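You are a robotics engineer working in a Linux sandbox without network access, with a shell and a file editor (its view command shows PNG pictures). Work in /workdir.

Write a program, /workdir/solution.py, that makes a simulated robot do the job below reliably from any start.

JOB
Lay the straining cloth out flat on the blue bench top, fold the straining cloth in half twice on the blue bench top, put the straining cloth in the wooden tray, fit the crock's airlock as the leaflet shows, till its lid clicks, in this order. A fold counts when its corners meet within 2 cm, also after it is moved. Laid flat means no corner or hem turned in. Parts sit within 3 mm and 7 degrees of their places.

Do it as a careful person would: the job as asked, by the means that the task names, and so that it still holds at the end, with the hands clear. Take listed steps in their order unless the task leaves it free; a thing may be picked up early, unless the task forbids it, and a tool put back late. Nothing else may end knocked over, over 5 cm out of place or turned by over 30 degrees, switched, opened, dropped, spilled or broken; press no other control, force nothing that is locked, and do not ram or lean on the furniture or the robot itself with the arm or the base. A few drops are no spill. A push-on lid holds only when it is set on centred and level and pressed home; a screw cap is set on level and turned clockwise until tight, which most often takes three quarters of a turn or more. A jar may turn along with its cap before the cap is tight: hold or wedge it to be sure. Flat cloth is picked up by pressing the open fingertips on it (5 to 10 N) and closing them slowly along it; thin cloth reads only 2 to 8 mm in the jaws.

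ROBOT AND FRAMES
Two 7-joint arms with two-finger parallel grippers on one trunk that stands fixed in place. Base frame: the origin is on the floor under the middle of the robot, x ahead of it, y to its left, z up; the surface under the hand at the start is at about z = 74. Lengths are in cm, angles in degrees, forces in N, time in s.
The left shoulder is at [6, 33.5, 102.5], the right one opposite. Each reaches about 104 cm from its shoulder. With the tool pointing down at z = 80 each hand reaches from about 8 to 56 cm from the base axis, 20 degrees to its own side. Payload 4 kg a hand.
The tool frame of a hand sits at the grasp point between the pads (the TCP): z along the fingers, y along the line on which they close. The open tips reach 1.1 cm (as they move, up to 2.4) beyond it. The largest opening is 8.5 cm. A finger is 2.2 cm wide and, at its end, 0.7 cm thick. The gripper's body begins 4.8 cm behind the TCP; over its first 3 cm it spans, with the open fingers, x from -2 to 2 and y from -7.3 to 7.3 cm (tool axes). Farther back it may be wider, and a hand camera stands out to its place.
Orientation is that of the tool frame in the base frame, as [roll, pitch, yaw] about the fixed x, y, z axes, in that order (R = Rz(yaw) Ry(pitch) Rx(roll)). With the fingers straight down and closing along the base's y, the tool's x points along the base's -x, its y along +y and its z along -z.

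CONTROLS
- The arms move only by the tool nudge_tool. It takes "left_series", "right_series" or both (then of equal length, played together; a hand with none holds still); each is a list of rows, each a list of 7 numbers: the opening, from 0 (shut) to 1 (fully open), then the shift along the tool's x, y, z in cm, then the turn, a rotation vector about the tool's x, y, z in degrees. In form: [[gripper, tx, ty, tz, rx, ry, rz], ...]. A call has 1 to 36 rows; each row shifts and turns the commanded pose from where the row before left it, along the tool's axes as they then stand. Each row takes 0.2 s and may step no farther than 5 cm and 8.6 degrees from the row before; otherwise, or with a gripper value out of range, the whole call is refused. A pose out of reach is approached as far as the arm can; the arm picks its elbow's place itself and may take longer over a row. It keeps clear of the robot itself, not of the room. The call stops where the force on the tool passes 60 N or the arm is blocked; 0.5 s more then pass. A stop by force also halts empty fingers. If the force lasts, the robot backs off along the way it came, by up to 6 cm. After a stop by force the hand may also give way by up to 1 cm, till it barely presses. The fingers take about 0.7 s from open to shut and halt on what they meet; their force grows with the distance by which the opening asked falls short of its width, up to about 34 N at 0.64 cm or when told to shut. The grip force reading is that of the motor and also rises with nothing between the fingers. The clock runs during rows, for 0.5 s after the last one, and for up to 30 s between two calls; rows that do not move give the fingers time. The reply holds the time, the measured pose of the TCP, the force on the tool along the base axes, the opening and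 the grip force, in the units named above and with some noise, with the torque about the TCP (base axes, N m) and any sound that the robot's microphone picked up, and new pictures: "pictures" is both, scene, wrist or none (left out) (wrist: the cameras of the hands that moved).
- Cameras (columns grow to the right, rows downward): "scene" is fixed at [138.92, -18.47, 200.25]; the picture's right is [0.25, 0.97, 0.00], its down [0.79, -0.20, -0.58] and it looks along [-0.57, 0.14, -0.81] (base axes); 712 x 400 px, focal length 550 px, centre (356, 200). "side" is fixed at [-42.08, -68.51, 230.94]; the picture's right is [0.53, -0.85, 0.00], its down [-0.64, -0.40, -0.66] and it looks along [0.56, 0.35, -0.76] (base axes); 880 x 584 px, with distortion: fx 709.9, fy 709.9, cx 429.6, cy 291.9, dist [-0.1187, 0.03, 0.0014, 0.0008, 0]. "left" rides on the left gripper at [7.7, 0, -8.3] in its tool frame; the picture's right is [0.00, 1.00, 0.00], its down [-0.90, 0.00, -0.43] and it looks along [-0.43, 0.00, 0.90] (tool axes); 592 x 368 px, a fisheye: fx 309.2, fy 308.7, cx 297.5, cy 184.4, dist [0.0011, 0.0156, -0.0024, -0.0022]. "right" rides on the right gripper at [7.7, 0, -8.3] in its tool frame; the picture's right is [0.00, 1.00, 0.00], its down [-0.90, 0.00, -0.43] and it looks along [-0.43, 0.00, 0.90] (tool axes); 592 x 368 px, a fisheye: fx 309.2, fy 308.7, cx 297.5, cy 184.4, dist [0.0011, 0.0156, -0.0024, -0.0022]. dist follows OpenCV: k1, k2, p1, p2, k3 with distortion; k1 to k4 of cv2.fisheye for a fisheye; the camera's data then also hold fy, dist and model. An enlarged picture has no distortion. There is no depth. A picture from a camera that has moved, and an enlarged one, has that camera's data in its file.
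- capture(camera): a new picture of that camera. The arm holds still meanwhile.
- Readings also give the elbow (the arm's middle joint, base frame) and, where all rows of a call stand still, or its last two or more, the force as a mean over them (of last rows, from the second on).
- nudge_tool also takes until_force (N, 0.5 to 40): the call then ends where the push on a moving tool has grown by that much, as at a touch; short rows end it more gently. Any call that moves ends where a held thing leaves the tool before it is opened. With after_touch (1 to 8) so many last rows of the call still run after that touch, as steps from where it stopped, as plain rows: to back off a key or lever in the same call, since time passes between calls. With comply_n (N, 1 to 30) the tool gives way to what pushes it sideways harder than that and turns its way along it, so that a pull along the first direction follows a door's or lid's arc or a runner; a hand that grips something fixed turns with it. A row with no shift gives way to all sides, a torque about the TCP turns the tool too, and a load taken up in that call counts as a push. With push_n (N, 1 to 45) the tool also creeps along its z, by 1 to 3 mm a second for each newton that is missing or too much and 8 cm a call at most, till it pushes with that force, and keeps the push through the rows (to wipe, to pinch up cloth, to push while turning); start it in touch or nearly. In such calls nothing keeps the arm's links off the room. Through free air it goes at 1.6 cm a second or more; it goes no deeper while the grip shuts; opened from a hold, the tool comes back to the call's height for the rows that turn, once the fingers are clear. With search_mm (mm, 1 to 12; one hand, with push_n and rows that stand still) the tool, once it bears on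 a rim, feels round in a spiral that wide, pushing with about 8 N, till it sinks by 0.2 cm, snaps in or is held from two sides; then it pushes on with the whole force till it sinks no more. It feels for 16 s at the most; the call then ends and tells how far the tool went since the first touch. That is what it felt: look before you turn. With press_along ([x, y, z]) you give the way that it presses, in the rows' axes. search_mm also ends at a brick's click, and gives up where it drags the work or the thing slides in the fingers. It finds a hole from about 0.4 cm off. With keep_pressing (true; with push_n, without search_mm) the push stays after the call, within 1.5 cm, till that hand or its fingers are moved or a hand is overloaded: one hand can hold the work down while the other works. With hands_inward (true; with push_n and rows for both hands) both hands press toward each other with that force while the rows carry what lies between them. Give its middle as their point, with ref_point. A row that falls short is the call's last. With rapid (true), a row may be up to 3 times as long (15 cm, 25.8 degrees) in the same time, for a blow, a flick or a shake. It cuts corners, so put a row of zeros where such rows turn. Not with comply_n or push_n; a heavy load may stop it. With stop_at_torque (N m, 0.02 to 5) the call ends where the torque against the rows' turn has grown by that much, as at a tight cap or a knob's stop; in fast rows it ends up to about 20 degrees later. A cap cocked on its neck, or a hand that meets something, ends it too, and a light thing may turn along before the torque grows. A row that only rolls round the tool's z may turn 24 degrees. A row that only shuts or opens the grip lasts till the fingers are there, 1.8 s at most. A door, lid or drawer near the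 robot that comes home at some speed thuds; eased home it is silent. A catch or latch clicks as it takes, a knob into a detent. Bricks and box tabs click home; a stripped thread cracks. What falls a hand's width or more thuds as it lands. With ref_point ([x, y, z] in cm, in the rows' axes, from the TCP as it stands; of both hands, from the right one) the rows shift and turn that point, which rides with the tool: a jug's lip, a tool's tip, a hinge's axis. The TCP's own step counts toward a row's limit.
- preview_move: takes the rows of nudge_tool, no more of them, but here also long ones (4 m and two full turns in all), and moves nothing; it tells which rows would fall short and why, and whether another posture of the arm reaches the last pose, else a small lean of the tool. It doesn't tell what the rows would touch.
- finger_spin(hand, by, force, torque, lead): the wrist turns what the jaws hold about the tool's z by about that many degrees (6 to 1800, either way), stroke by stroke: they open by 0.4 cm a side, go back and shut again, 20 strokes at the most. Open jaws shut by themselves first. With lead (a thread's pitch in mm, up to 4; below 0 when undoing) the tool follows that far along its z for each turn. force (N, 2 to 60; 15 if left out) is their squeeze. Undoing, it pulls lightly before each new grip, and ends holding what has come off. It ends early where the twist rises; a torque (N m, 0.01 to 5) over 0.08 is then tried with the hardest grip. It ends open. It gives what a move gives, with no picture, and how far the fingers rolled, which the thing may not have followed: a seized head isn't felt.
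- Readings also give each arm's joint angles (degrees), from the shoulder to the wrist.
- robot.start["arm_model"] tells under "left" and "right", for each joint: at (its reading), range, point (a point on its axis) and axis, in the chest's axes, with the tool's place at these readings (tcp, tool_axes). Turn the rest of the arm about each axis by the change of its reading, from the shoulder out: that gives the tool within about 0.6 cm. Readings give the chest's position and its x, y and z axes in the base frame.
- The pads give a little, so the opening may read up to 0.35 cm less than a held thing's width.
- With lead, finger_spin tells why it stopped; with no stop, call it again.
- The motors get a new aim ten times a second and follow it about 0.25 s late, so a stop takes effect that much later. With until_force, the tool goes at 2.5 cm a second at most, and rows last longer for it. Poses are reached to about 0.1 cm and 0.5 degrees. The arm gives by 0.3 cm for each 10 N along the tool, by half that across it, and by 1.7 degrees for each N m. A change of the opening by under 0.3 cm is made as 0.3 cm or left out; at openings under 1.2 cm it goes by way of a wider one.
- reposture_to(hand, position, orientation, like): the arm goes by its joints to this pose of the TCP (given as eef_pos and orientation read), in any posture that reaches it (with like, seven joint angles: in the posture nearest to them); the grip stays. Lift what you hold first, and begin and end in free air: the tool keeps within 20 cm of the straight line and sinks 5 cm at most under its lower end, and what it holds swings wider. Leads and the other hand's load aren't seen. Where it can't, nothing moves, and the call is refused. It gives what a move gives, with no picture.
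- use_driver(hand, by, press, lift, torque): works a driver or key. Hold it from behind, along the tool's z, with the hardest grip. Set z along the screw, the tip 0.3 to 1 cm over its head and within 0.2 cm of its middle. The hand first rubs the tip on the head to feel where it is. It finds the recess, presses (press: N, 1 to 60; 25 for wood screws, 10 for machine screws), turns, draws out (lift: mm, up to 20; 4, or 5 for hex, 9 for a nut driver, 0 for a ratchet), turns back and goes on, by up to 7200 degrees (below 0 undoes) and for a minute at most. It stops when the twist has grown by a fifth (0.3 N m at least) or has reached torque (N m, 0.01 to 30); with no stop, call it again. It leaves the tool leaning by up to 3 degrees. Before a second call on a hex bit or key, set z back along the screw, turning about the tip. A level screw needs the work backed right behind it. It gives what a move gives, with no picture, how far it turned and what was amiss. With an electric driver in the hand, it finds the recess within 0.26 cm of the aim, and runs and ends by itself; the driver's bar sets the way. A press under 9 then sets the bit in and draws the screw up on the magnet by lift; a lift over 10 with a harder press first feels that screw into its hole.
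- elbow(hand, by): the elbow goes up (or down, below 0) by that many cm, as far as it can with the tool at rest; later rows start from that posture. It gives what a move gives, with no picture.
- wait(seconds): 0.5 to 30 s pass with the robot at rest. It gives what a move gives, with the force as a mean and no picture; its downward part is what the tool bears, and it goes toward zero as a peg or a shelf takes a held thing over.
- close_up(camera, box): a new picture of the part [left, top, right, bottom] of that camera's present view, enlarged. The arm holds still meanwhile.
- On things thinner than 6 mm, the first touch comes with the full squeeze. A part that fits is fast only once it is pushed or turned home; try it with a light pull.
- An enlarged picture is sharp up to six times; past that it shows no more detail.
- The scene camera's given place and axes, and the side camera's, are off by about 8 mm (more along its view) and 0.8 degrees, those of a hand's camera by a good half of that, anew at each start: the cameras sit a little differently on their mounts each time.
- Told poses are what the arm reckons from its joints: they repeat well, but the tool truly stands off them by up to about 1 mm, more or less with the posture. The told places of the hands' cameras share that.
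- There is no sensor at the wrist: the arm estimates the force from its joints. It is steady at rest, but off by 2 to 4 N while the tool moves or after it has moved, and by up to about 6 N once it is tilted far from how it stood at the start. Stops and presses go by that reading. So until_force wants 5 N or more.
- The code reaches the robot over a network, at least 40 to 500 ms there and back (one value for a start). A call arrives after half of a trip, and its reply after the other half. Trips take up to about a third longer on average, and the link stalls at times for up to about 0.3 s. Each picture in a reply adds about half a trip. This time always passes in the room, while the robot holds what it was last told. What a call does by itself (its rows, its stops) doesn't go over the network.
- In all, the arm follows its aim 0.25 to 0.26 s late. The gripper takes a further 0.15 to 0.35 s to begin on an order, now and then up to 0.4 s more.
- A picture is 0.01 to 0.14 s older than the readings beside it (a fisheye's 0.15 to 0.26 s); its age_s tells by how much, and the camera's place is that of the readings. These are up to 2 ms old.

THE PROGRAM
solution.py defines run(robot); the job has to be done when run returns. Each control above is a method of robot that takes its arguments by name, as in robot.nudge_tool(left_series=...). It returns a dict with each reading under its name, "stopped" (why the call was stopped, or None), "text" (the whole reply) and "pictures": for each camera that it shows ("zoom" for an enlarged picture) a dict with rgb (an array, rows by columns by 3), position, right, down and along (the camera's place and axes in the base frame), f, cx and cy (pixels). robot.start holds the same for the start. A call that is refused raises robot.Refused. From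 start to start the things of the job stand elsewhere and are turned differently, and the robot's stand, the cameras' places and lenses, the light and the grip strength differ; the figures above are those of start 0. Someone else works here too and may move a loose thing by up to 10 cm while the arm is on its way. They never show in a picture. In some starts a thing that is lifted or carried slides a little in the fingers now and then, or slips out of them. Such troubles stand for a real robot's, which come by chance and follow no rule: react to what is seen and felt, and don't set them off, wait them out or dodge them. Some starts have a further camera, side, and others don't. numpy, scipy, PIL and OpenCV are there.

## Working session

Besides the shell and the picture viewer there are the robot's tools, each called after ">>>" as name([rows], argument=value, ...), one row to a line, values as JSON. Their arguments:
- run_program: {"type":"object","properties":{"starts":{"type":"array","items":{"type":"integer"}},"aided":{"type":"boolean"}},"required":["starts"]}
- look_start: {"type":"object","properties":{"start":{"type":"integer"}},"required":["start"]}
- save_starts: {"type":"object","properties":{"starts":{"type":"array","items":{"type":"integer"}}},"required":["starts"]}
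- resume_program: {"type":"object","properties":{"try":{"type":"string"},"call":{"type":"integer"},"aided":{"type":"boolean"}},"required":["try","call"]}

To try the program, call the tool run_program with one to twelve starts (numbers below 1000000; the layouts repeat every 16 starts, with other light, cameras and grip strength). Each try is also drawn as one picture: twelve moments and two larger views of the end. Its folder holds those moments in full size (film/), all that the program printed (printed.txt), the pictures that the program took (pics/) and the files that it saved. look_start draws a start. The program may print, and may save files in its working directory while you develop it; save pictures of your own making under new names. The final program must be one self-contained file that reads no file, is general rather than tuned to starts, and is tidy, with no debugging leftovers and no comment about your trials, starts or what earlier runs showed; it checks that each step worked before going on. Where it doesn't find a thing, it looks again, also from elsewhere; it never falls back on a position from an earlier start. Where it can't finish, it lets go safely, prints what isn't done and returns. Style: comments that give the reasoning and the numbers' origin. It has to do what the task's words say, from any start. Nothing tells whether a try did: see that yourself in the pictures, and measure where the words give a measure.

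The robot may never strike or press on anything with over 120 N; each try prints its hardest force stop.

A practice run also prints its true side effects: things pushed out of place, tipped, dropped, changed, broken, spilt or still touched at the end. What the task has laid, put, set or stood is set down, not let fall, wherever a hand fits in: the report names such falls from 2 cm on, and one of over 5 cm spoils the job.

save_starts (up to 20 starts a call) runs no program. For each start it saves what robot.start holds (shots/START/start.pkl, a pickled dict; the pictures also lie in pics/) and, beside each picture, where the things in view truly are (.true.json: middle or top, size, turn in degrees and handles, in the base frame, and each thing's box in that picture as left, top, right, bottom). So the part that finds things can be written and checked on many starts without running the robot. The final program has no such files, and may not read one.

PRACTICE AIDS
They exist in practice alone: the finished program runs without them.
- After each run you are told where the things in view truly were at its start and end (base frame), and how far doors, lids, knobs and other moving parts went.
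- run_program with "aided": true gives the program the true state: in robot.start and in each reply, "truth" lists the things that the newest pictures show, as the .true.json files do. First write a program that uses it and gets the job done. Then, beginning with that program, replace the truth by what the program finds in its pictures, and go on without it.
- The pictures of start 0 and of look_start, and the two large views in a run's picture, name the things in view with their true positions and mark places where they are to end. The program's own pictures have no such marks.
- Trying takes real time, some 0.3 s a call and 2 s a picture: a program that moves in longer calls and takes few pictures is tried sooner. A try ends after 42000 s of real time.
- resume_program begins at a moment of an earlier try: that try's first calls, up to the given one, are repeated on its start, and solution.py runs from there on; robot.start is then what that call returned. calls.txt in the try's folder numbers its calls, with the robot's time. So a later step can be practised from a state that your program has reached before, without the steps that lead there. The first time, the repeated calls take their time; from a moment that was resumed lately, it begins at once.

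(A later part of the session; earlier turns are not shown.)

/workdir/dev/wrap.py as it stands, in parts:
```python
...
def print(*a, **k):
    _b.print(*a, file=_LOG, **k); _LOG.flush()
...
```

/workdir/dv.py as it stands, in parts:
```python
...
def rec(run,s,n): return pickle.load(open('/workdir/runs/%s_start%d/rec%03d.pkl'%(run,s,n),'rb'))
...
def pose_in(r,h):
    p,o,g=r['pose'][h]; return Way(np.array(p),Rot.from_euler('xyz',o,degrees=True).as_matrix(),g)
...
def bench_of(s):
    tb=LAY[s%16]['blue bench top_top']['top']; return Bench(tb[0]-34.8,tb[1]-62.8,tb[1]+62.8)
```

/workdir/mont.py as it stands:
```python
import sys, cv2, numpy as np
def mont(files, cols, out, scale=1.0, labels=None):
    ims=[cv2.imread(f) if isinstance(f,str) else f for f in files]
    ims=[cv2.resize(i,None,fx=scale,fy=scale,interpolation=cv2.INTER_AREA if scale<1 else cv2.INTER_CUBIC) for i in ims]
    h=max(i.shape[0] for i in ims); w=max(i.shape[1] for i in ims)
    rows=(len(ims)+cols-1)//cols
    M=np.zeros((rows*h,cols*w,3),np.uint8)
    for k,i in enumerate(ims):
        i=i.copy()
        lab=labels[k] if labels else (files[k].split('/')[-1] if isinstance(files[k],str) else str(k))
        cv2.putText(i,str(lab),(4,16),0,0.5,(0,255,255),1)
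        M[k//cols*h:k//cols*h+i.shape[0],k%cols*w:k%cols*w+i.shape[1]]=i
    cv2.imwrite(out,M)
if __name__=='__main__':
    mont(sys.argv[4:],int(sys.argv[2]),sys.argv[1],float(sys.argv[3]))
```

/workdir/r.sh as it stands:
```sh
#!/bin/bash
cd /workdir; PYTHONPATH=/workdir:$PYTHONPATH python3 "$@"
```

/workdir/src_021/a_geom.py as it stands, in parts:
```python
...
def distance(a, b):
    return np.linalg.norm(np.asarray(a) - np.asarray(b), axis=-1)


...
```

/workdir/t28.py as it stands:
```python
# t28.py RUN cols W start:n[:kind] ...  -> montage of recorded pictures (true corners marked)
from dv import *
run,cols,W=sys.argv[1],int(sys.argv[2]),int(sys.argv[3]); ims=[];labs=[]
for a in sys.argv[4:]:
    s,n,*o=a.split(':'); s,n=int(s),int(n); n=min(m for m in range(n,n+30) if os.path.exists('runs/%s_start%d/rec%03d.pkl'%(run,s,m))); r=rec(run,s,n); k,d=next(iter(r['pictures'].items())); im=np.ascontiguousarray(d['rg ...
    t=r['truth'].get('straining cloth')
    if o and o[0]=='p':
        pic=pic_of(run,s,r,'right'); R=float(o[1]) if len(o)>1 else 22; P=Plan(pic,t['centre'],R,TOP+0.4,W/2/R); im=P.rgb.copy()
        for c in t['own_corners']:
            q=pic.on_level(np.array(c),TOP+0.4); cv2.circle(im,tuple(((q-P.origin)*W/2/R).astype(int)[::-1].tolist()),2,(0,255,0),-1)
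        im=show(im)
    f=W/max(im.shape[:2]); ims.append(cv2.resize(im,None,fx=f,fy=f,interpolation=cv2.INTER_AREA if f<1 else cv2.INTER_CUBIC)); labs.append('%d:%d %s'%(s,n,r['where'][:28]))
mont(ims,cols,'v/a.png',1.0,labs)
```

```bash
cd /workdir; cat > t35.py <<'EOF'
# where the in-grip depth of the left corners comes from
from dv import *
import re,ast
np.set_printoptions(precision=1,suppress=True,linewidth=250,sign=' ',floatmode='fixed')
def tr(l):
    m=re.search(r'TRUE (\[\[.*?\]\])',l); return np.array(ast.literal_eval(m.group(1))) if m else None
run=sys.argv[1]
for s in map(int,sys.argv[2:]):
    L=open('runs/%s_start%d/log.txt'%(run,s)).read().split('\n'); w=''
    for i,l in enumerate(L):
        if l.startswith('  #'): w=l
        if l.startswith('SEEN') and 'corners' in l: seen=np.array(ast.literal_eval(l.split('corners')[1].strip())); C0=tr(L[i+1]); ns=int(w.split()[0][1:])
        if l.startswith('PEEK faced') and 'face_pass' not in w and 'TRUE' in l and 'put_in' not in w:
            C=tr(l); n=int(w.split()[0][1:]); r=rec(run,s,n); a=pose_in(r,'left'); ta=a.p+2.4*a.R[:,2]
            held=np.flatnonzero(distance(C,ta)<5.5)
            if len(held)!=2: continue
            e=bench_of(s).edge
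            print(s,ns,n,'seen',seen[0]-(e,0),'true-seen',' '.join(str(C0[k]-np.r_[seen[0],74]) for k in held),'faced-seen',' '.join(str(C[k]-np.r_[seen[0],74]) for k in held),'tip-seen',ta-np.r_[seen[0],74], 'depth',np.array([(C[k]-ta)@a.R[:,2] for k in held]))
EOF
./r.sh t35.py 021 2 7 12 9 14 5 4 51 55 1 6 13; grep -n -E 'PEEK (down|half|free)|WRIST' -B1 runs/021_start14/log.txt | grep '#' | cut -c1-80 | tail -12
```

```text
2 174 188 seen [ -1.6 -11.6] true-seen [ 0.0 -0.5 -0.4] [ 0.0 -0.2 -0.6] faced-seen [-0.2 -0.1  1.2] [-0.2  0.2  1.2] tip-seen [ 0.2 -2.5  0.2] depth [-2.6 -2.9]
7 123 136 seen [-1.9  7.9] true-seen [ 0.2  0.3 -0.3] [ 0.6  0.6  0.2] faced-seen [ 0.1  0.3  1.5] [ 0.5  0.6  1.7] tip-seen [ 0.2 -2.7  0.3] depth [-3.2 -3.5]
12 167 183 seen [ -1.4 -10.8] true-seen [-0.2  0.4  0.0] [-0.2  0.3 -0.1] faced-seen [-0.2  0.7  1.7] [-0.2  0.6  1.5] tip-seen [-0.1 -2.5  0.3] depth [-3.5 -3.3]
9 196 209 seen [ -1.9 -11.2] true-seen [ 0.1 -0.4  0.5] [ 0.3 -0.3  0.7] faced-seen [ 0.1  0.2  1.2] [ 0.2  0.3  1.4] tip-seen [ 0.4 -2.4  0.2] depth [-2.8 -3.0]
14 156 171 seen [ -2.3 -16.5] true-seen [ 0.8  0.4  0.2] [ 1.0  0.6  0.2] faced-seen [ 0.7  0.7  2.0] [ 1.2  0.9  2.0] tip-seen [ 0.3 -3.1  0.6] depth [-4.0 -4.2]
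5 172 186 seen [-1.6 -6.3] true-seen [-0.3  0.4  0.8] [-0.1  0.8 -0.4] faced-seen [-0.5  0.2  1.7] [-0.3  0.4  1.7] tip-seen [-0.0 -2.9  0.5] depth [-3.3 -3.5]
4 123 137 seen [-2.2 -5.4] true-seen [ 0.5  0.3 -0.4] [ 0.4 -0.1 -0.3] faced-seen [ 0.3  0.2  1.4] [-0.1 -0.1  1.4] tip-seen [ 0.3 -3.0  0.2] depth [-3.4 -3.2]
51 190 204 seen [-1.6 -5.0] true-seen [ 0.1  0.5  0.2] [ 0.1  0.6 -0.1] faced-seen [ 0.1  0.4  1.5] [ 0.1  0.5  1.4] tip-seen [-0.0 -2.3  0.3] depth [-2.9 -2.9]
55 153 169 seen [-1.6  5.6] true-seen [-0.4  0.2 -0.2] [-0.2  0.2 -0.3] faced-seen [-0.3  0.3  1.6] [ 0.0  0.4  1.5] tip-seen [ 0.2 -2.6  0.3] depth [-3.2 -3.2]
1 136 150 seen [-1.8 -0.6] true-seen [ 0.2 -0.4 -0.9] [ 0.5 -0.2 -0.1] faced-seen [-0.2 -0.5  1.2] [ 0.3 -0.2  1.4] tip-seen [ 0.4 -2.7  0.4] depth [-2.4 -2.7]
6 138 152 seen [-1.8 -4.3] true-seen [ 0.3  0.3 -0.2] [ 0.0 -0.6 -0.1] faced-seen [ 0.2  0.2  1.5] [ 0.0 -0.5  1.4] tip-seen [ 0.3 -2.8  0.4] depth [-3.2 -2.5]
13 182 195 seen [ -1.7 -13.5] true-seen [-0.1  0.5  0.0] [-0.2  0.1 -0.3] faced-seen [-0.2  1.0  1.5] [-0.3  0.6  1.3] tip-seen [ 0.2 -2.4  0.2] depth [-3.7 -3.3]
123-  #95 close_up peek<let_go_of_faces<face_pass
151-  #117 capture wrists<take_corners<fold
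155-  #120 capture wrists<take_corners<fold
169-  #131 capture wrists<fold<fold_twice
177-  #136 close_up peek<let_go_of_faces<fold
180-  #138 close_up peek<let_go_of_faces<fold
218-  #166 capture wrists<take_corners<fold
223-  #170 capture wrists<take_corners<fold
237-  #181 capture wrists<fold<fold_twice
243-  #185 close_up peek<let_go_of_faces<fold
246-  #187 close_up peek<let_go_of_faces<fold
249-  #189 close_up peek<let_go_of_faces<fold
```

```bash
cd /workdir; for s in 14 12 55 7; do echo == $s; grep -E '^  #[0-9]+ (capture|close_up) .*(fold|let_go_of_faces<fold)' runs/021_start$s/log.txt | tail -13 | awk '{printf "%s %s; ", $1, $3} END{print ""}'; done; ./r.sh t28.py 021 3 592 14:169 14:180 14:183 14:185 14:187 14:189
```

```text
== 14
#138 peek<let_go_of_faces<fold; #165 wrists<take_corners<fold; #166 wrists<take_corners<fold; #169 wrists<take_corners<fold; #170 wrists<take_corners<fold; #171 peek<take_corners<fold; #173 peek<fold<fold_twice; #180 wrists<fold<fold_twice; #181 wrists<fold<fold_twice; #183 whole<fold<fold_twice; #185 peek<let_go_of_faces<fold; #187 peek<let_go_of_faces<fold; #189 peek<let_go_of_faces<fold; 
== 12
#143 peek<let_go_of_faces<fold; #178 wrists<take_corners<fold; #179 wrists<take_corners<fold; #181 wrists<take_corners<fold; #182 wrists<take_corners<fold; #183 peek<take_corners<fold; #185 peek<fold<fold_twice; #192 wrists<fold<fold_twice; #193 wrists<fold<fold_twice; #195 whole<fold<fold_twice; #197 peek<let_go_of_faces<fold; #199 peek<let_go_of_faces<fold; #201 peek<let_go_of_faces<fold; 
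== 55
#134 peek<let_go_of_faces<fold; #163 wrists<take_corners<fold; #164 wrists<take_corners<fold; #167 wrists<take_corners<fold; #168 wrists<take_corners<fold; #169 peek<take_corners<fold; #171 peek<fold<fold_twice; #177 wrists<fold<fold_twice; #178 wrists<fold<fold_twice; #180 whole<fold<fold_twice; #182 peek<let_go_of_faces<fold; #184 peek<let_go_of_faces<fold; #186 peek<let_go_of_faces<fold; 
== 7
#105 peek<let_go_of_faces<fold; #131 wrists<take_corners<fold; #132 wrists<take_corners<fold; #134 wrists<take_corners<fold; #135 wrists<take_corners<fold; #136 peek<take_corners<fold; #138 peek<fold<fold_twice; #144 wrists<fold<fold_twice; #145 wrists<fold<fold_twice; #147 whole<fold<fold_twice; #149 peek<let_go_of_faces<fold; #151 peek<let_go_of_faces<fold; #153 peek<let_go_of_faces<fold; 
```

View /workdir/v/a.png

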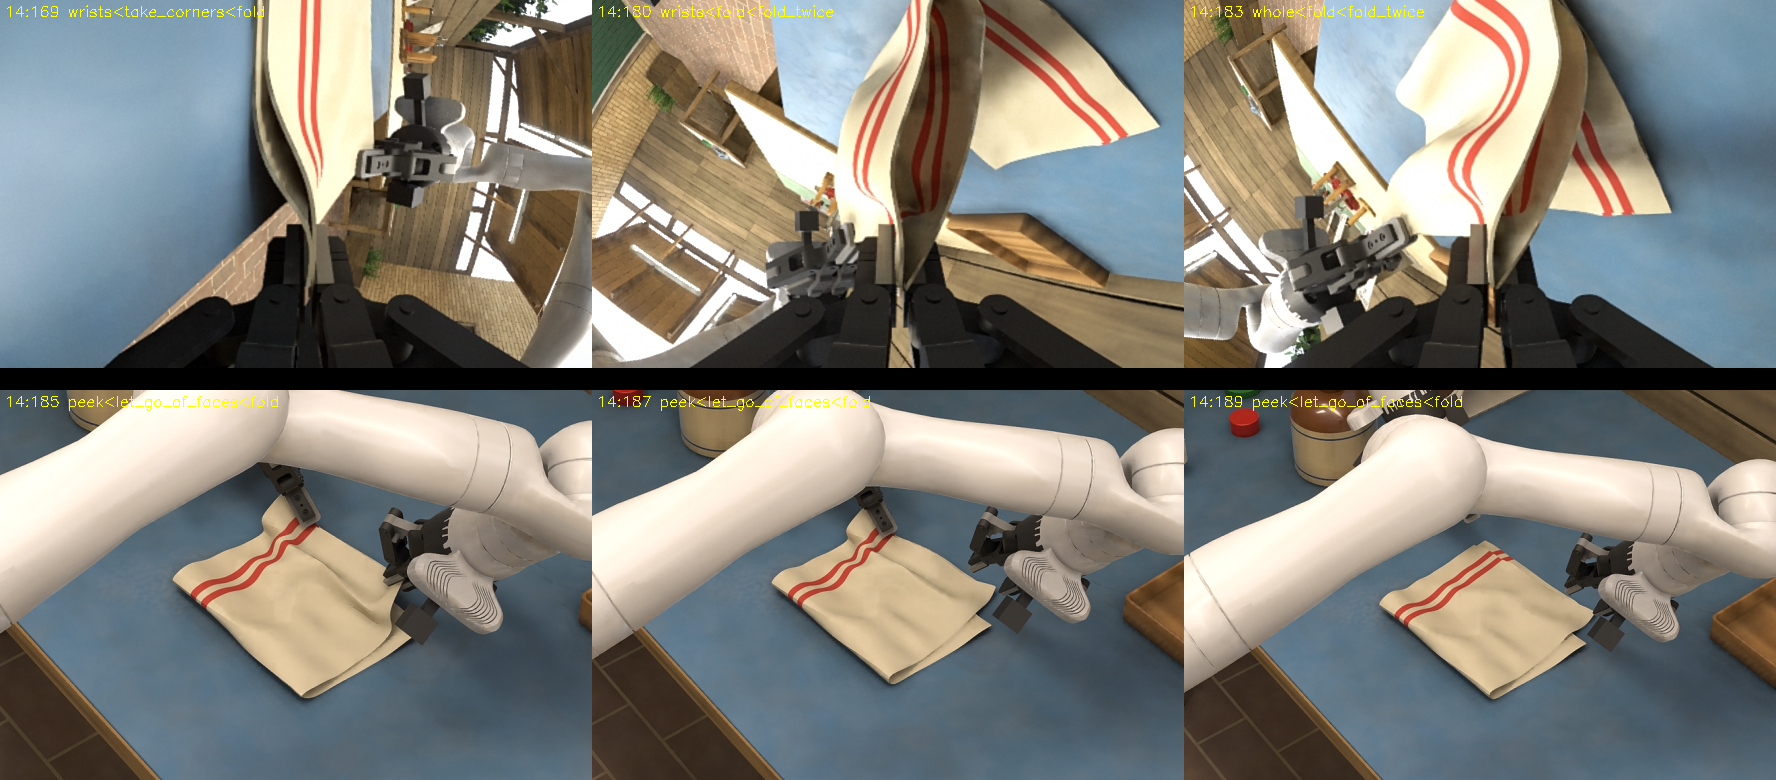

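```bash
cd /workdir; ./r.sh t28.py 021 3 560 7:149 7:151 7:153 55:182 55:184 55:186 12:197 12:199 12:201
```

```text
(no output)
```

View /workdir/v/a.png

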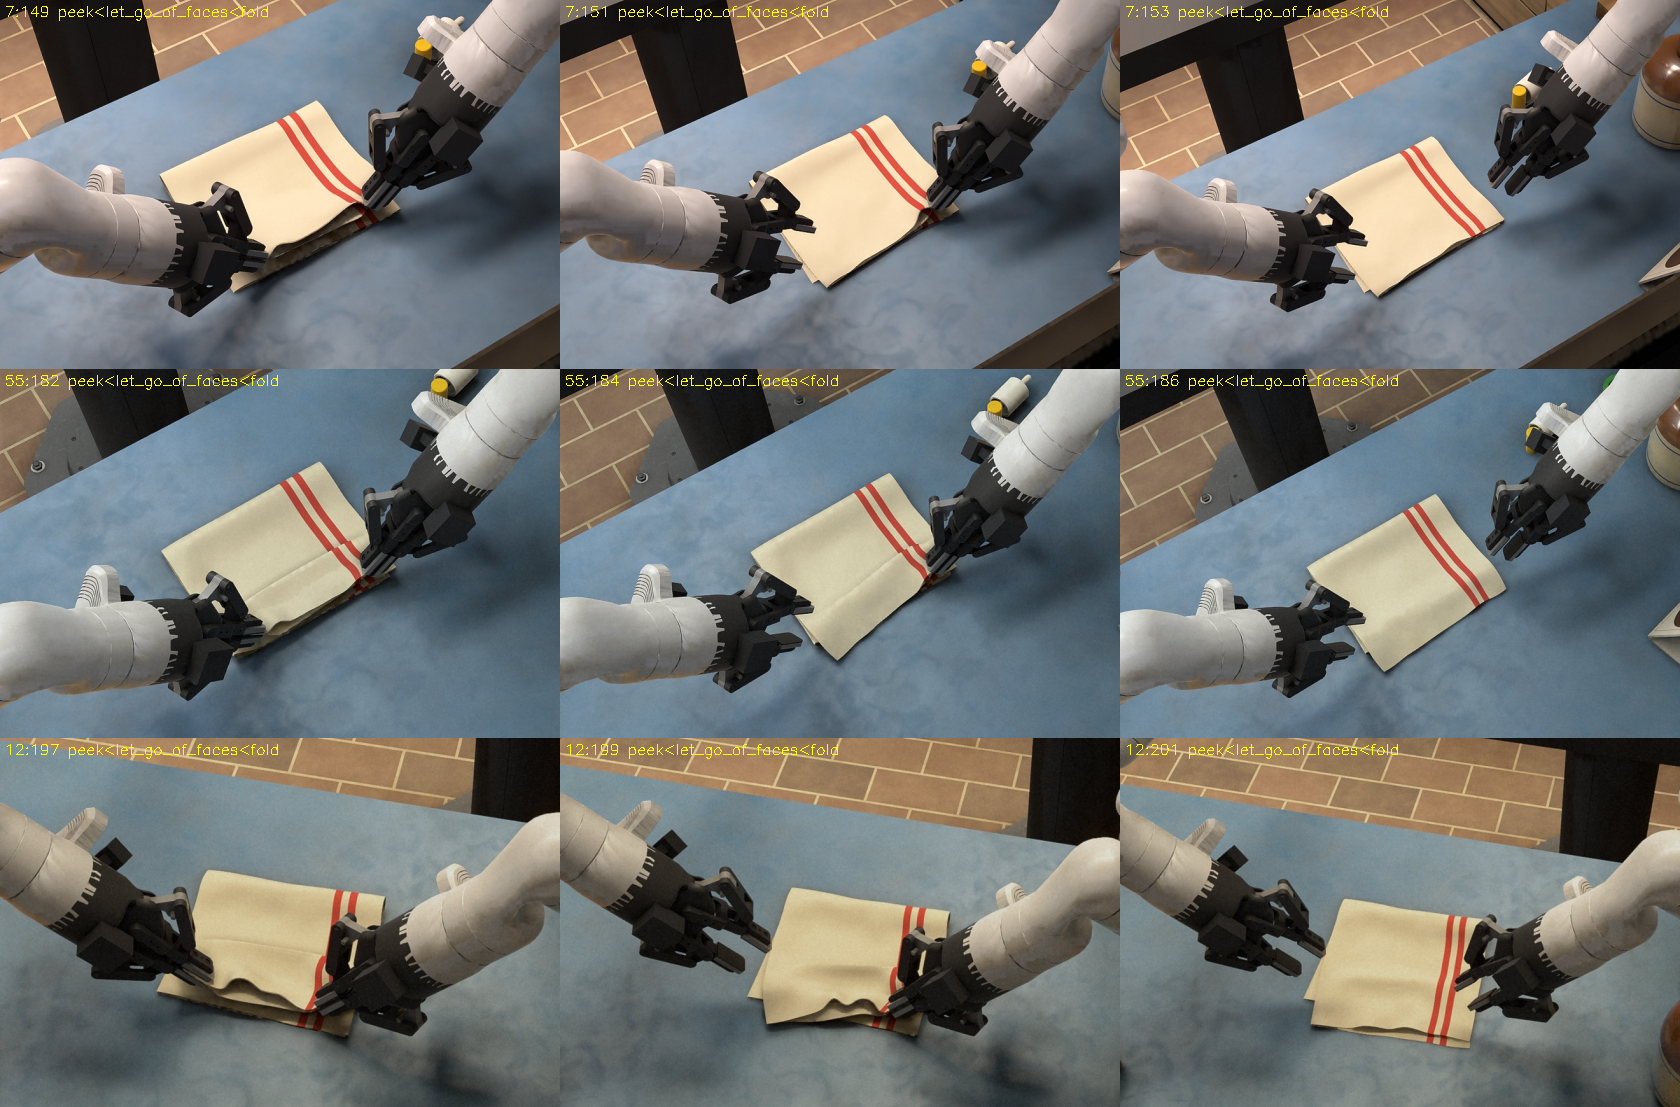

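```bash
cd /workdir; for a in 7:136:153 55:169:186 12:183:201; do IFS=: read s a b <<< $a; echo == $s; awk -v a="#$a" -v b="#$b" '$1==a{on=1} on{print} $1==b{getline; print; exit}' runs/021_start$s/log.txt | grep -v -E 'capture|close_up' | cut -c1-250; done
```

```text
== 7
PEEK faced TRUE [[40.4, 8.2, 75.5], [74.6, 8.3, 74.1], [74.6, 8.3, 74.3], [40.8, 8.5, 75.7]] top 75.7 open 0.49
  #137 t297.0 fold<fold_twice<put_cloth_away | l p[37.9, 7.2, 76.1] F[-2, 8, 2] g0.24/29 J[-5, 68, 1, 128, -95, 70, 108] | r p[37.9, -10.4, 76.0] F[4, 3, -1] g0.24/29 J[-19, 69, -9, 127, -86, 57, 106]
PEEK pulled TRUE [[38.2, 7.9, 76.4], [72.3, 8.2, 74.1], [72.3, 8.2, 74.3], [38.6, 8.2, 76.6]] top 76.6 open 0.5
  #139 t299.4 fold<fold_twice<put_cloth_away | l p[39.6, 7.2, 79.9] F[-2, 6, -1] g0.24/29 J[-5, 62, 1, 126, -90, 69, 74] | r p[39.5, -10.4, 79.8] F[4, 3, 0] g0.24/30 J[-18, 62, -9, 126, -82, 59, 72]
  #140 t301.2 fold<fold_twice<put_cloth_away | l p[42.9, 7.2, 85.2] F[-4, 5, 1] g0.24/29 J[-4, 52, 1, 122, -84, 69, 34] | r p[42.9, -10.3, 85.2] F[4, 5, -2] g0.24/29 J[-15, 53, -7, 121, -77, 64, 33]
  #141 t303.1 fold<fold_twice<put_cloth_away | l p[48.7, 7.2, 89.5] F[-4, 4, 2] g0.24/29 J[-2, 48, 3, 110, -79, 73, -6] | r p[48.7, -10.2, 89.4] F[5, 6, -1] g0.24/29 J[-11, 49, -5, 110, -72, 70, -7]
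  #142 t304.9 fold<fold_twice<put_cloth_away | l p[54.4, 7.1, 91.4] F[-4, 2, 2] g0.24/30 J[3, 47, 8, 97, -74, 75, -46] | r p[54.4, -9.9, 91.4] F[4, 5, -1] g0.24/29 J[-5, 47, 0, 96, -68, 72, -47]
  #143 t306.6 fold<fold_twice<put_cloth_away | l p[60.2, 7.0, 89.9] F[-2, 2, 2] g0.24/29 J[8, 51, 13, 83, -70, 76, -82] | r p[60.2, -9.7, 89.9] F[2, 6, -1] g0.24/30 J[1, 51, 6, 83, -64, 74, -82]
WRIST arch4 TRUE [[60.2, 7.6, 90.4], [72.4, 8.2, 74.1], [72.4, 8.2, 74.3], [59.8, 8.3, 89.9]] top 90.4 open 0.26
  #146 t309.4 fold<fold_twice<put_cloth_away | l p[66.0, 6.9, 85.0] F[-3, 0, 2] g0.24/29 J[11, 60, 18, 67, -68, 77, -114] | r p[66.0, -9.5, 85.0] F[2, 5, -1] g0.24/30 J[6, 60, 12, 67, -62, 76, -114]
FAR left [72.98  8.06] was [74.78  8.26] TRUE [[65.9, 7.5, 85.6], [72.4, 8.2, 74.1], [72.4, 8.2, 74.3], [65.2, 8.1, 85.3]] top 85.6 open 0.26
  #148 t312.0 fold<fold_twice<put_cloth_away | l p[71.6, 6.5, 78.5] F[0, 0, 4] g0.24/29 J[13, 72, 22, 45, -64, 79, -138] | r p[71.6, -9.4, 79.1] F[3, 5, -1] g0.24/29 J[9, 71, 18, 45, -58, 79, -138]
PEEK down TRUE [[71.7, 6.9, 79.1], [72.4, 8.2, 74.1], [72.4, 8.2, 74.3], [70.8, 7.5, 79.1]] top 79.6 open 0.24
  #150 t315.9 let_go_of_faces<fold<fold_twice | r p[71.5, -13.0, 83.2] F[2, 1, -1] g3.44/0 J[6, 68, 18, 45, -57, 83, -138]
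PEEK half TRUE [[71.7, 7.1, 79.0], [72.4, 8.2, 74.1], [72.4, 8.2, 74.3], [70.8, 7.7, 78.9]] top 79.0 open 0.25
  #152 t319.8 let_go_of_faces<fold<fold_twice | l p[71.7, 10.1, 82.4] F[-3, 4, 0] g2.04/0 J[10, 69, 25, 46, -64, 83, -138]
PEEK free TRUE [[72.2, 8.9, 74.4], [72.4, 8.2, 74.1], [72.4, 8.2, 74.3], [72.0, 9.1, 74.3]] top 75.8 open 0.25
== 55
PEEK faced TRUE [[40.3, 5.9, 75.6], [74.4, 5.8, 74.2], [74.8, 4.7, 74.1], [40.6, 6.0, 75.5]] top 75.7 open 0.52
  #170 t329.3 fold<fold_twice<put_cloth_away | l p[38.2, 4.8, 76.2] F[2, -2, -2] g0.23/25 J[-1, 68, 0, 128, -99, 70, 108] | r p[38.0, -12.9, 76.2] F[-1, 0, 5] g0.29/24 J[-36, 73, -26, 126, -75, 39, 99]
PEEK pulled TRUE [[37.9, 5.5, 76.6], [71.9, 5.9, 74.2], [72.3, 4.8, 74.1], [38.2, 5.6, 76.5]] top 76.6 open 0.52
  #172 t331.1 fold<fold_twice<put_cloth_away | l p[39.9, 4.8, 79.9] F[1, -3, -2] g0.23/25 J[-2, 61, -1, 126, -94, 67, 74] | r p[39.6, -12.9, 79.9] F[-1, -2, 5] g0.29/25 J[-32, 65, -22, 124, -72, 46, 65]
  #173 t332.8 fold<fold_twice<put_cloth_away | l p[43.1, 4.8, 85.3] F[0, -3, -2] g0.23/25 J[-2, 52, -1, 122, -88, 67, 35] | r p[43.0, -12.9, 85.3] F[1, 0, 4] g0.29/24 J[-27, 55, -19, 119, -67, 56, 27]
  #174 t334.4 fold<fold_twice<put_cloth_away | l p[49.0, 4.8, 89.5] F[0, -2, -2] g0.23/24 J[0, 48, 0, 110, -81, 70, -7] | r p[48.7, -12.9, 89.5] F[-1, -1, 6] g0.29/24 J[-21, 50, -15, 108, -65, 64, -11]
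  #175 t336.0 fold<fold_twice<put_cloth_away | l p[54.6, 4.6, 91.4] F[0, -2, -3] g0.23/24 J[4, 47, 4, 97, -75, 71, -47] | r p[54.5, -12.8, 91.4] F[-1, -1, 4] g0.29/25 J[-14, 48, -8, 95, -61, 69, -49]
  #176 t337.5 fold<fold_twice<put_cloth_away | l p[60.4, 4.4, 89.8] F[-1, -4, 0] g0.23/25 J[9, 51, 10, 82, -69, 72, -84] | r p[60.3, -12.6, 89.9] F[-1, 0, 4] g0.29/24 J[-6, 51, -1, 82, -58, 72, -84]
WRIST arch4 TRUE [[60.4, 5.1, 90.4], [71.9, 5.9, 74.2], [72.3, 4.8, 74.1], [60.3, 5.2, 90.4]] top 90.6 open 0.26
  #179 t339.4 fold<fold_twice<put_cloth_away | l p[66.2, 4.2, 85.2] F[0, -3, -2] g0.23/24 J[12, 60, 16, 66, -66, 74, -117] | r p[66.0, -12.4, 85.0] F[-1, 2, 3] g0.29/25 J[1, 59, 6, 67, -56, 74, -115]
FAR left [72.83  5.7 ] was [74.83  5.5 ] TRUE [[66.2, 5.0, 85.6], [71.9, 5.9, 74.2], [72.3, 4.8, 74.1], [66.1, 4.9, 85.7]] top 85.7 open 0.26
  #181 t341.5 fold<fold_twice<put_cloth_away | l p[71.6, 4.2, 78.6] F[1, -4, 0] g0.23/25 J[14, 72, 20, 44, -62, 77, -140] | r p[71.5, -12.0, 79.2] F[-2, 3, 2] g0.29/24 J[5, 70, 12, 47, -53, 77, -137]
PEEK down TRUE [[71.6, 4.8, 79.2], [71.9, 5.9, 74.2], [72.4, 4.8, 74.1], [71.6, 4.7, 79.2]] top 79.6 open 0.24
  #183 t344.9 let_go_of_faces<fold<fold_twice | r p[71.5, -15.5, 83.3] F[-1, -1, 3] g3.36/0 J[2, 67, 12, 45, -51, 82, -137]
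PEEK half TRUE [[71.6, 4.9, 79.2], [71.9, 5.9, 74.2], [72.3, 4.8, 74.1], [71.6, 4.8, 79.2]] top 79.2 open 0.25
  #185 t348.4 let_go_of_faces<fold<fold_twice | l p[71.6, 7.8, 82.6] F[1, -1, -1] g2.03/0 J[12, 69, 22, 45, -62, 82, -140]
PEEK free TRUE [[73.5, 6.2, 74.1], [71.9, 5.9, 74.2], [72.3, 4.8, 74.1], [73.5, 6.1, 74.3]] top 76.1 open 0.27
== 12
PEEK faced TRUE [[40.6, -10.1, 75.7], [74.4, -9.8, 74.4], [74.6, -10.1, 74.3], [40.6, -10.2, 75.5]] top 75.7 open 0.5
  #184 t380.6 fold<fold_twice<put_cloth_away | l p[38.1, -11.6, 76.2] F[0, 3, -2] g0.24/40 J[22, 67, -7, 121, -124, 66, 102] | r p[37.9, -27.4, 76.1] F[-2, -4, -3] g0.24/40 J[-38, 66, 0, 115, -56, 66, 91]
PEEK pulled TRUE [[38.3, -10.6, 76.6], [72.2, -10.3, 74.4], [72.3, -10.5, 74.3], [38.2, -10.7, 76.5]] top 76.6 open 0.49
  #186 t382.6 fold<fold_twice<put_cloth_away | l p[39.8, -11.5, 79.9] F[-2, 2, -1] g0.24/40 J[16, 62, -13, 120, -118, 58, 73] | r p[39.7, -27.4, 79.8] F[-1, -4, -3] g0.24/40 J[-32, 61, 5, 114, -58, 74, 63]
  #187 t384.4 fold<fold_twice<put_cloth_away | l p[43.0, -11.4, 85.3] F[-2, 2, -1] g0.24/40 J[10, 55, -19, 115, -107, 50, 35] | r p[42.8, -27.3, 85.1] F[-2, -2, -4] g0.24/40 J[-26, 55, 9, 110, -58, 82, 30]
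  #188 t386.1 fold<fold_twice<put_cloth_away | l p[48.8, -11.2, 89.5] F[-4, 1, 0] g0.24/40 J[6, 52, -20, 104, -92, 47, -9] | r p[48.5, -27.1, 89.2] F[-3, -3, -4] g0.24/41 J[-21, 52, 12, 100, -60, 90, -5]
  #189 t387.3 lift_elbow<fold<fold_twice | l p[48.8, -11.2, 89.5] F[-1, 4, -1] g0.24/40 J[10, 51, -14, 104, -93, 52, -10] | left hand out of reach, approached as far as the arm can: row 1
  #190 t389.1 fold<fold_twice<put_cloth_away | l p[54.5, -11.2, 91.4] F[-2, 1, -2] g0.24/41 J[13, 50, -9, 91, -79, 53, -56] | r p[54.2, -26.9, 91.1] F[-3, -2, -2] g0.24/41 J[-14, 51, 17, 89, -62, 92, -40]
  #191 t390.7 fold<fold_twice<put_cloth_away | l p[60.1, -11.2, 89.8] F[-2, 3, 0] g0.24/40 J[18, 54, 0, 75, -69, 58, -96] | r p[59.8, -26.6, 89.5] F[-3, -3, -2] g0.24/41 J[-8, 55, 22, 77, -64, 93, -73]
WRIST arch4 TRUE [[59.9, -10.0, 90.0], [72.2, -10.3, 74.4], [72.3, -10.5, 74.3], [60.1, -10.4, 90.3]] top 90.8 open 0.26
  #194 t393.1 fold<fold_twice<put_cloth_away | l p[65.9, -11.2, 85.1] F[-2, 2, 1] g0.24/40 J[22, 64, 8, 56, -63, 64, -131] | r p[65.5, -26.3, 84.8] F[-2, -2, -3] g0.24/40 J[-4, 63, 26, 63, -65, 92, -104]
FAR left [ 72.21 -10.06] was [74.71 -9.86] TRUE [[65.5, -10.1, 85.5], [72.2, -10.3, 74.4], [72.3, -10.5, 74.3], [65.9, -10.5, 85.6]] top 85.9 open 0.25
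  #196 t395.4 fold<fold_twice<put_cloth_away | l p[70.6, -11.5, 78.7] F[-2, 0, 0] g0.24/40 J[26, 71, 14, 45, -59, 60, -146] | r p[70.4, -26.0, 79.1] F[-1, -1, -1] g0.24/41 J[-1, 72, 29, 47, -64, 90, -124]
PEEK down TRUE [[70.0, -10.5, 79.3], [72.2, -10.3, 74.4], [72.3, -10.5, 74.3], [70.6, -10.9, 79.3]] top 80.1 open 0.24
  #198 t398.9 let_go_of_faces<fold<fold_twice | r p[70.3, -29.6, 83.1] F[0, -3, -2] g3.43/0 J[-4, 70, 31, 43, -63, 96, -126]
PEEK half TRUE [[70.1, -10.5, 79.2], [72.2, -10.2, 74.4], [72.3, -10.5, 74.3], [70.6, -10.9, 79.3]] top 79.3 open 0.25
  #200 t402.5 let_go_of_faces<fold<fold_twice | l p[70.6, -8.0, 82.6] F[0, 1, 0] g2.04/0 J[23, 66, 14, 49, -58, 62, -144]
PEEK free TRUE [[73.7, -8.6, 74.1], [72.3, -10.3, 74.2], [72.3, -10.5, 74.1], [73.0, -8.8, 74.3]] top 76.4 open 0.28
```

```bash
cd /workdir; ./r.sh t28.py 021 4 450 7:138 7:144 7:145 7:147 55:171 55:177 55:178 55:180 12:185 12:192 12:193 12:195
```

```text
(no output)
```

View /workdir/v/a.png

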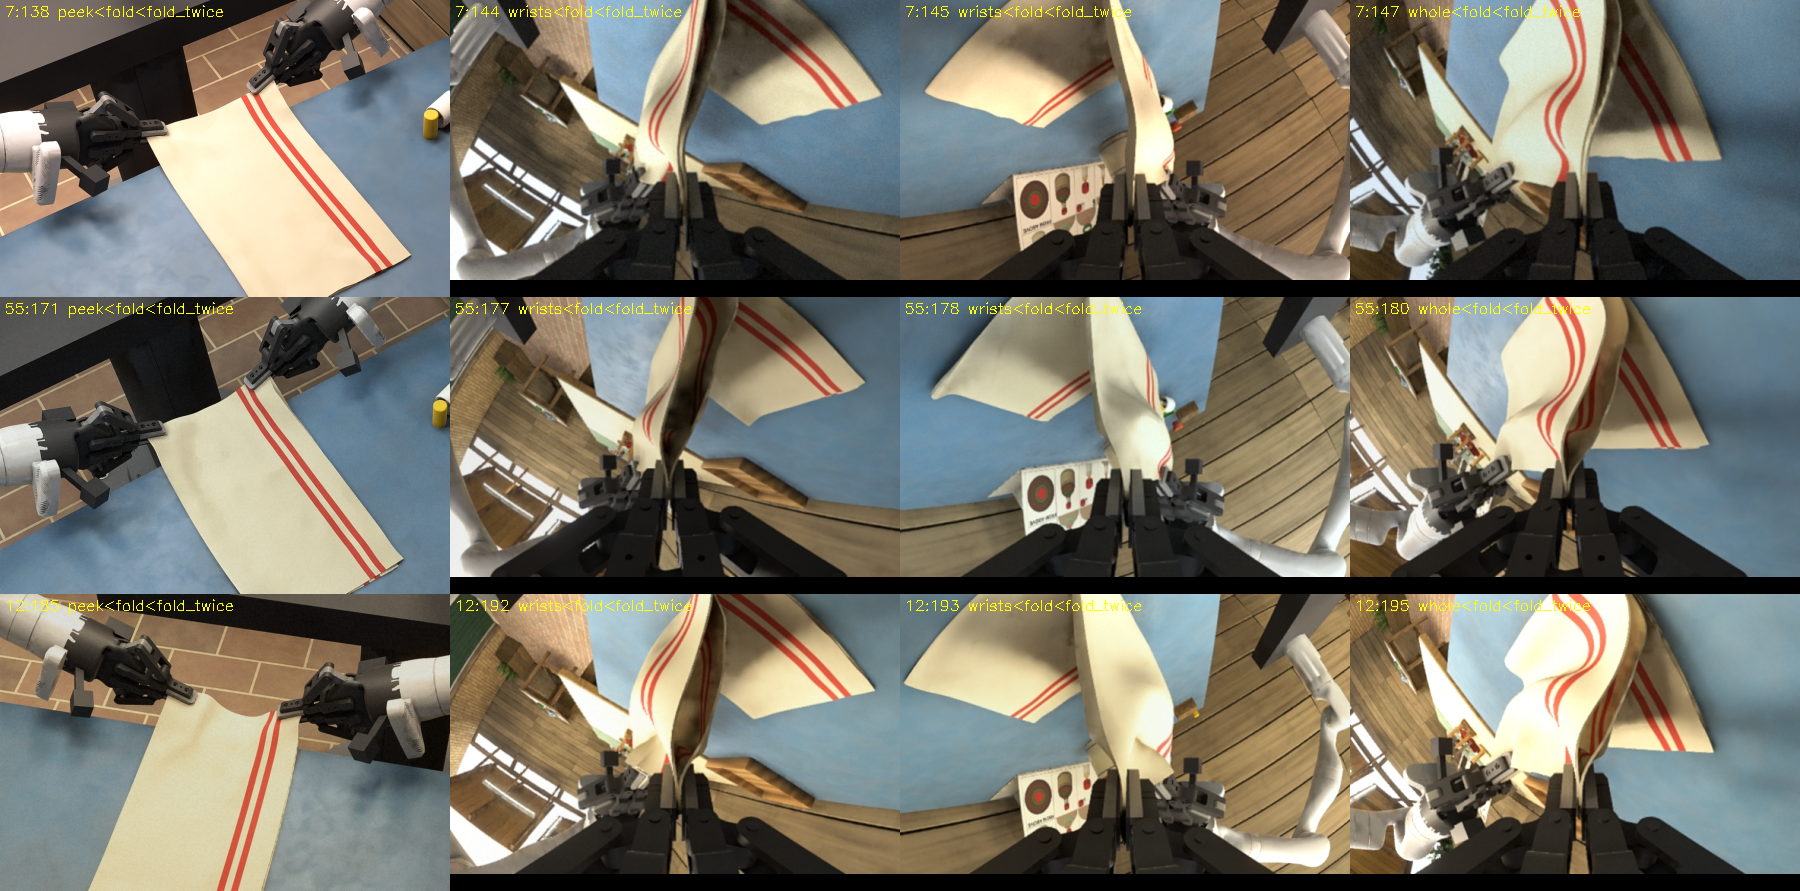

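```bash
cd /workdir; ./r.sh t28.py 021 4 450 7:204 7:208 7:214:p:15 7:219 6:220 6:224 6:230:p:15 6:235 5:252 5:256 5:260:p:15 5:264 12:250 12:254 12:259:p:15 12:263
```

```text
(no output)
```

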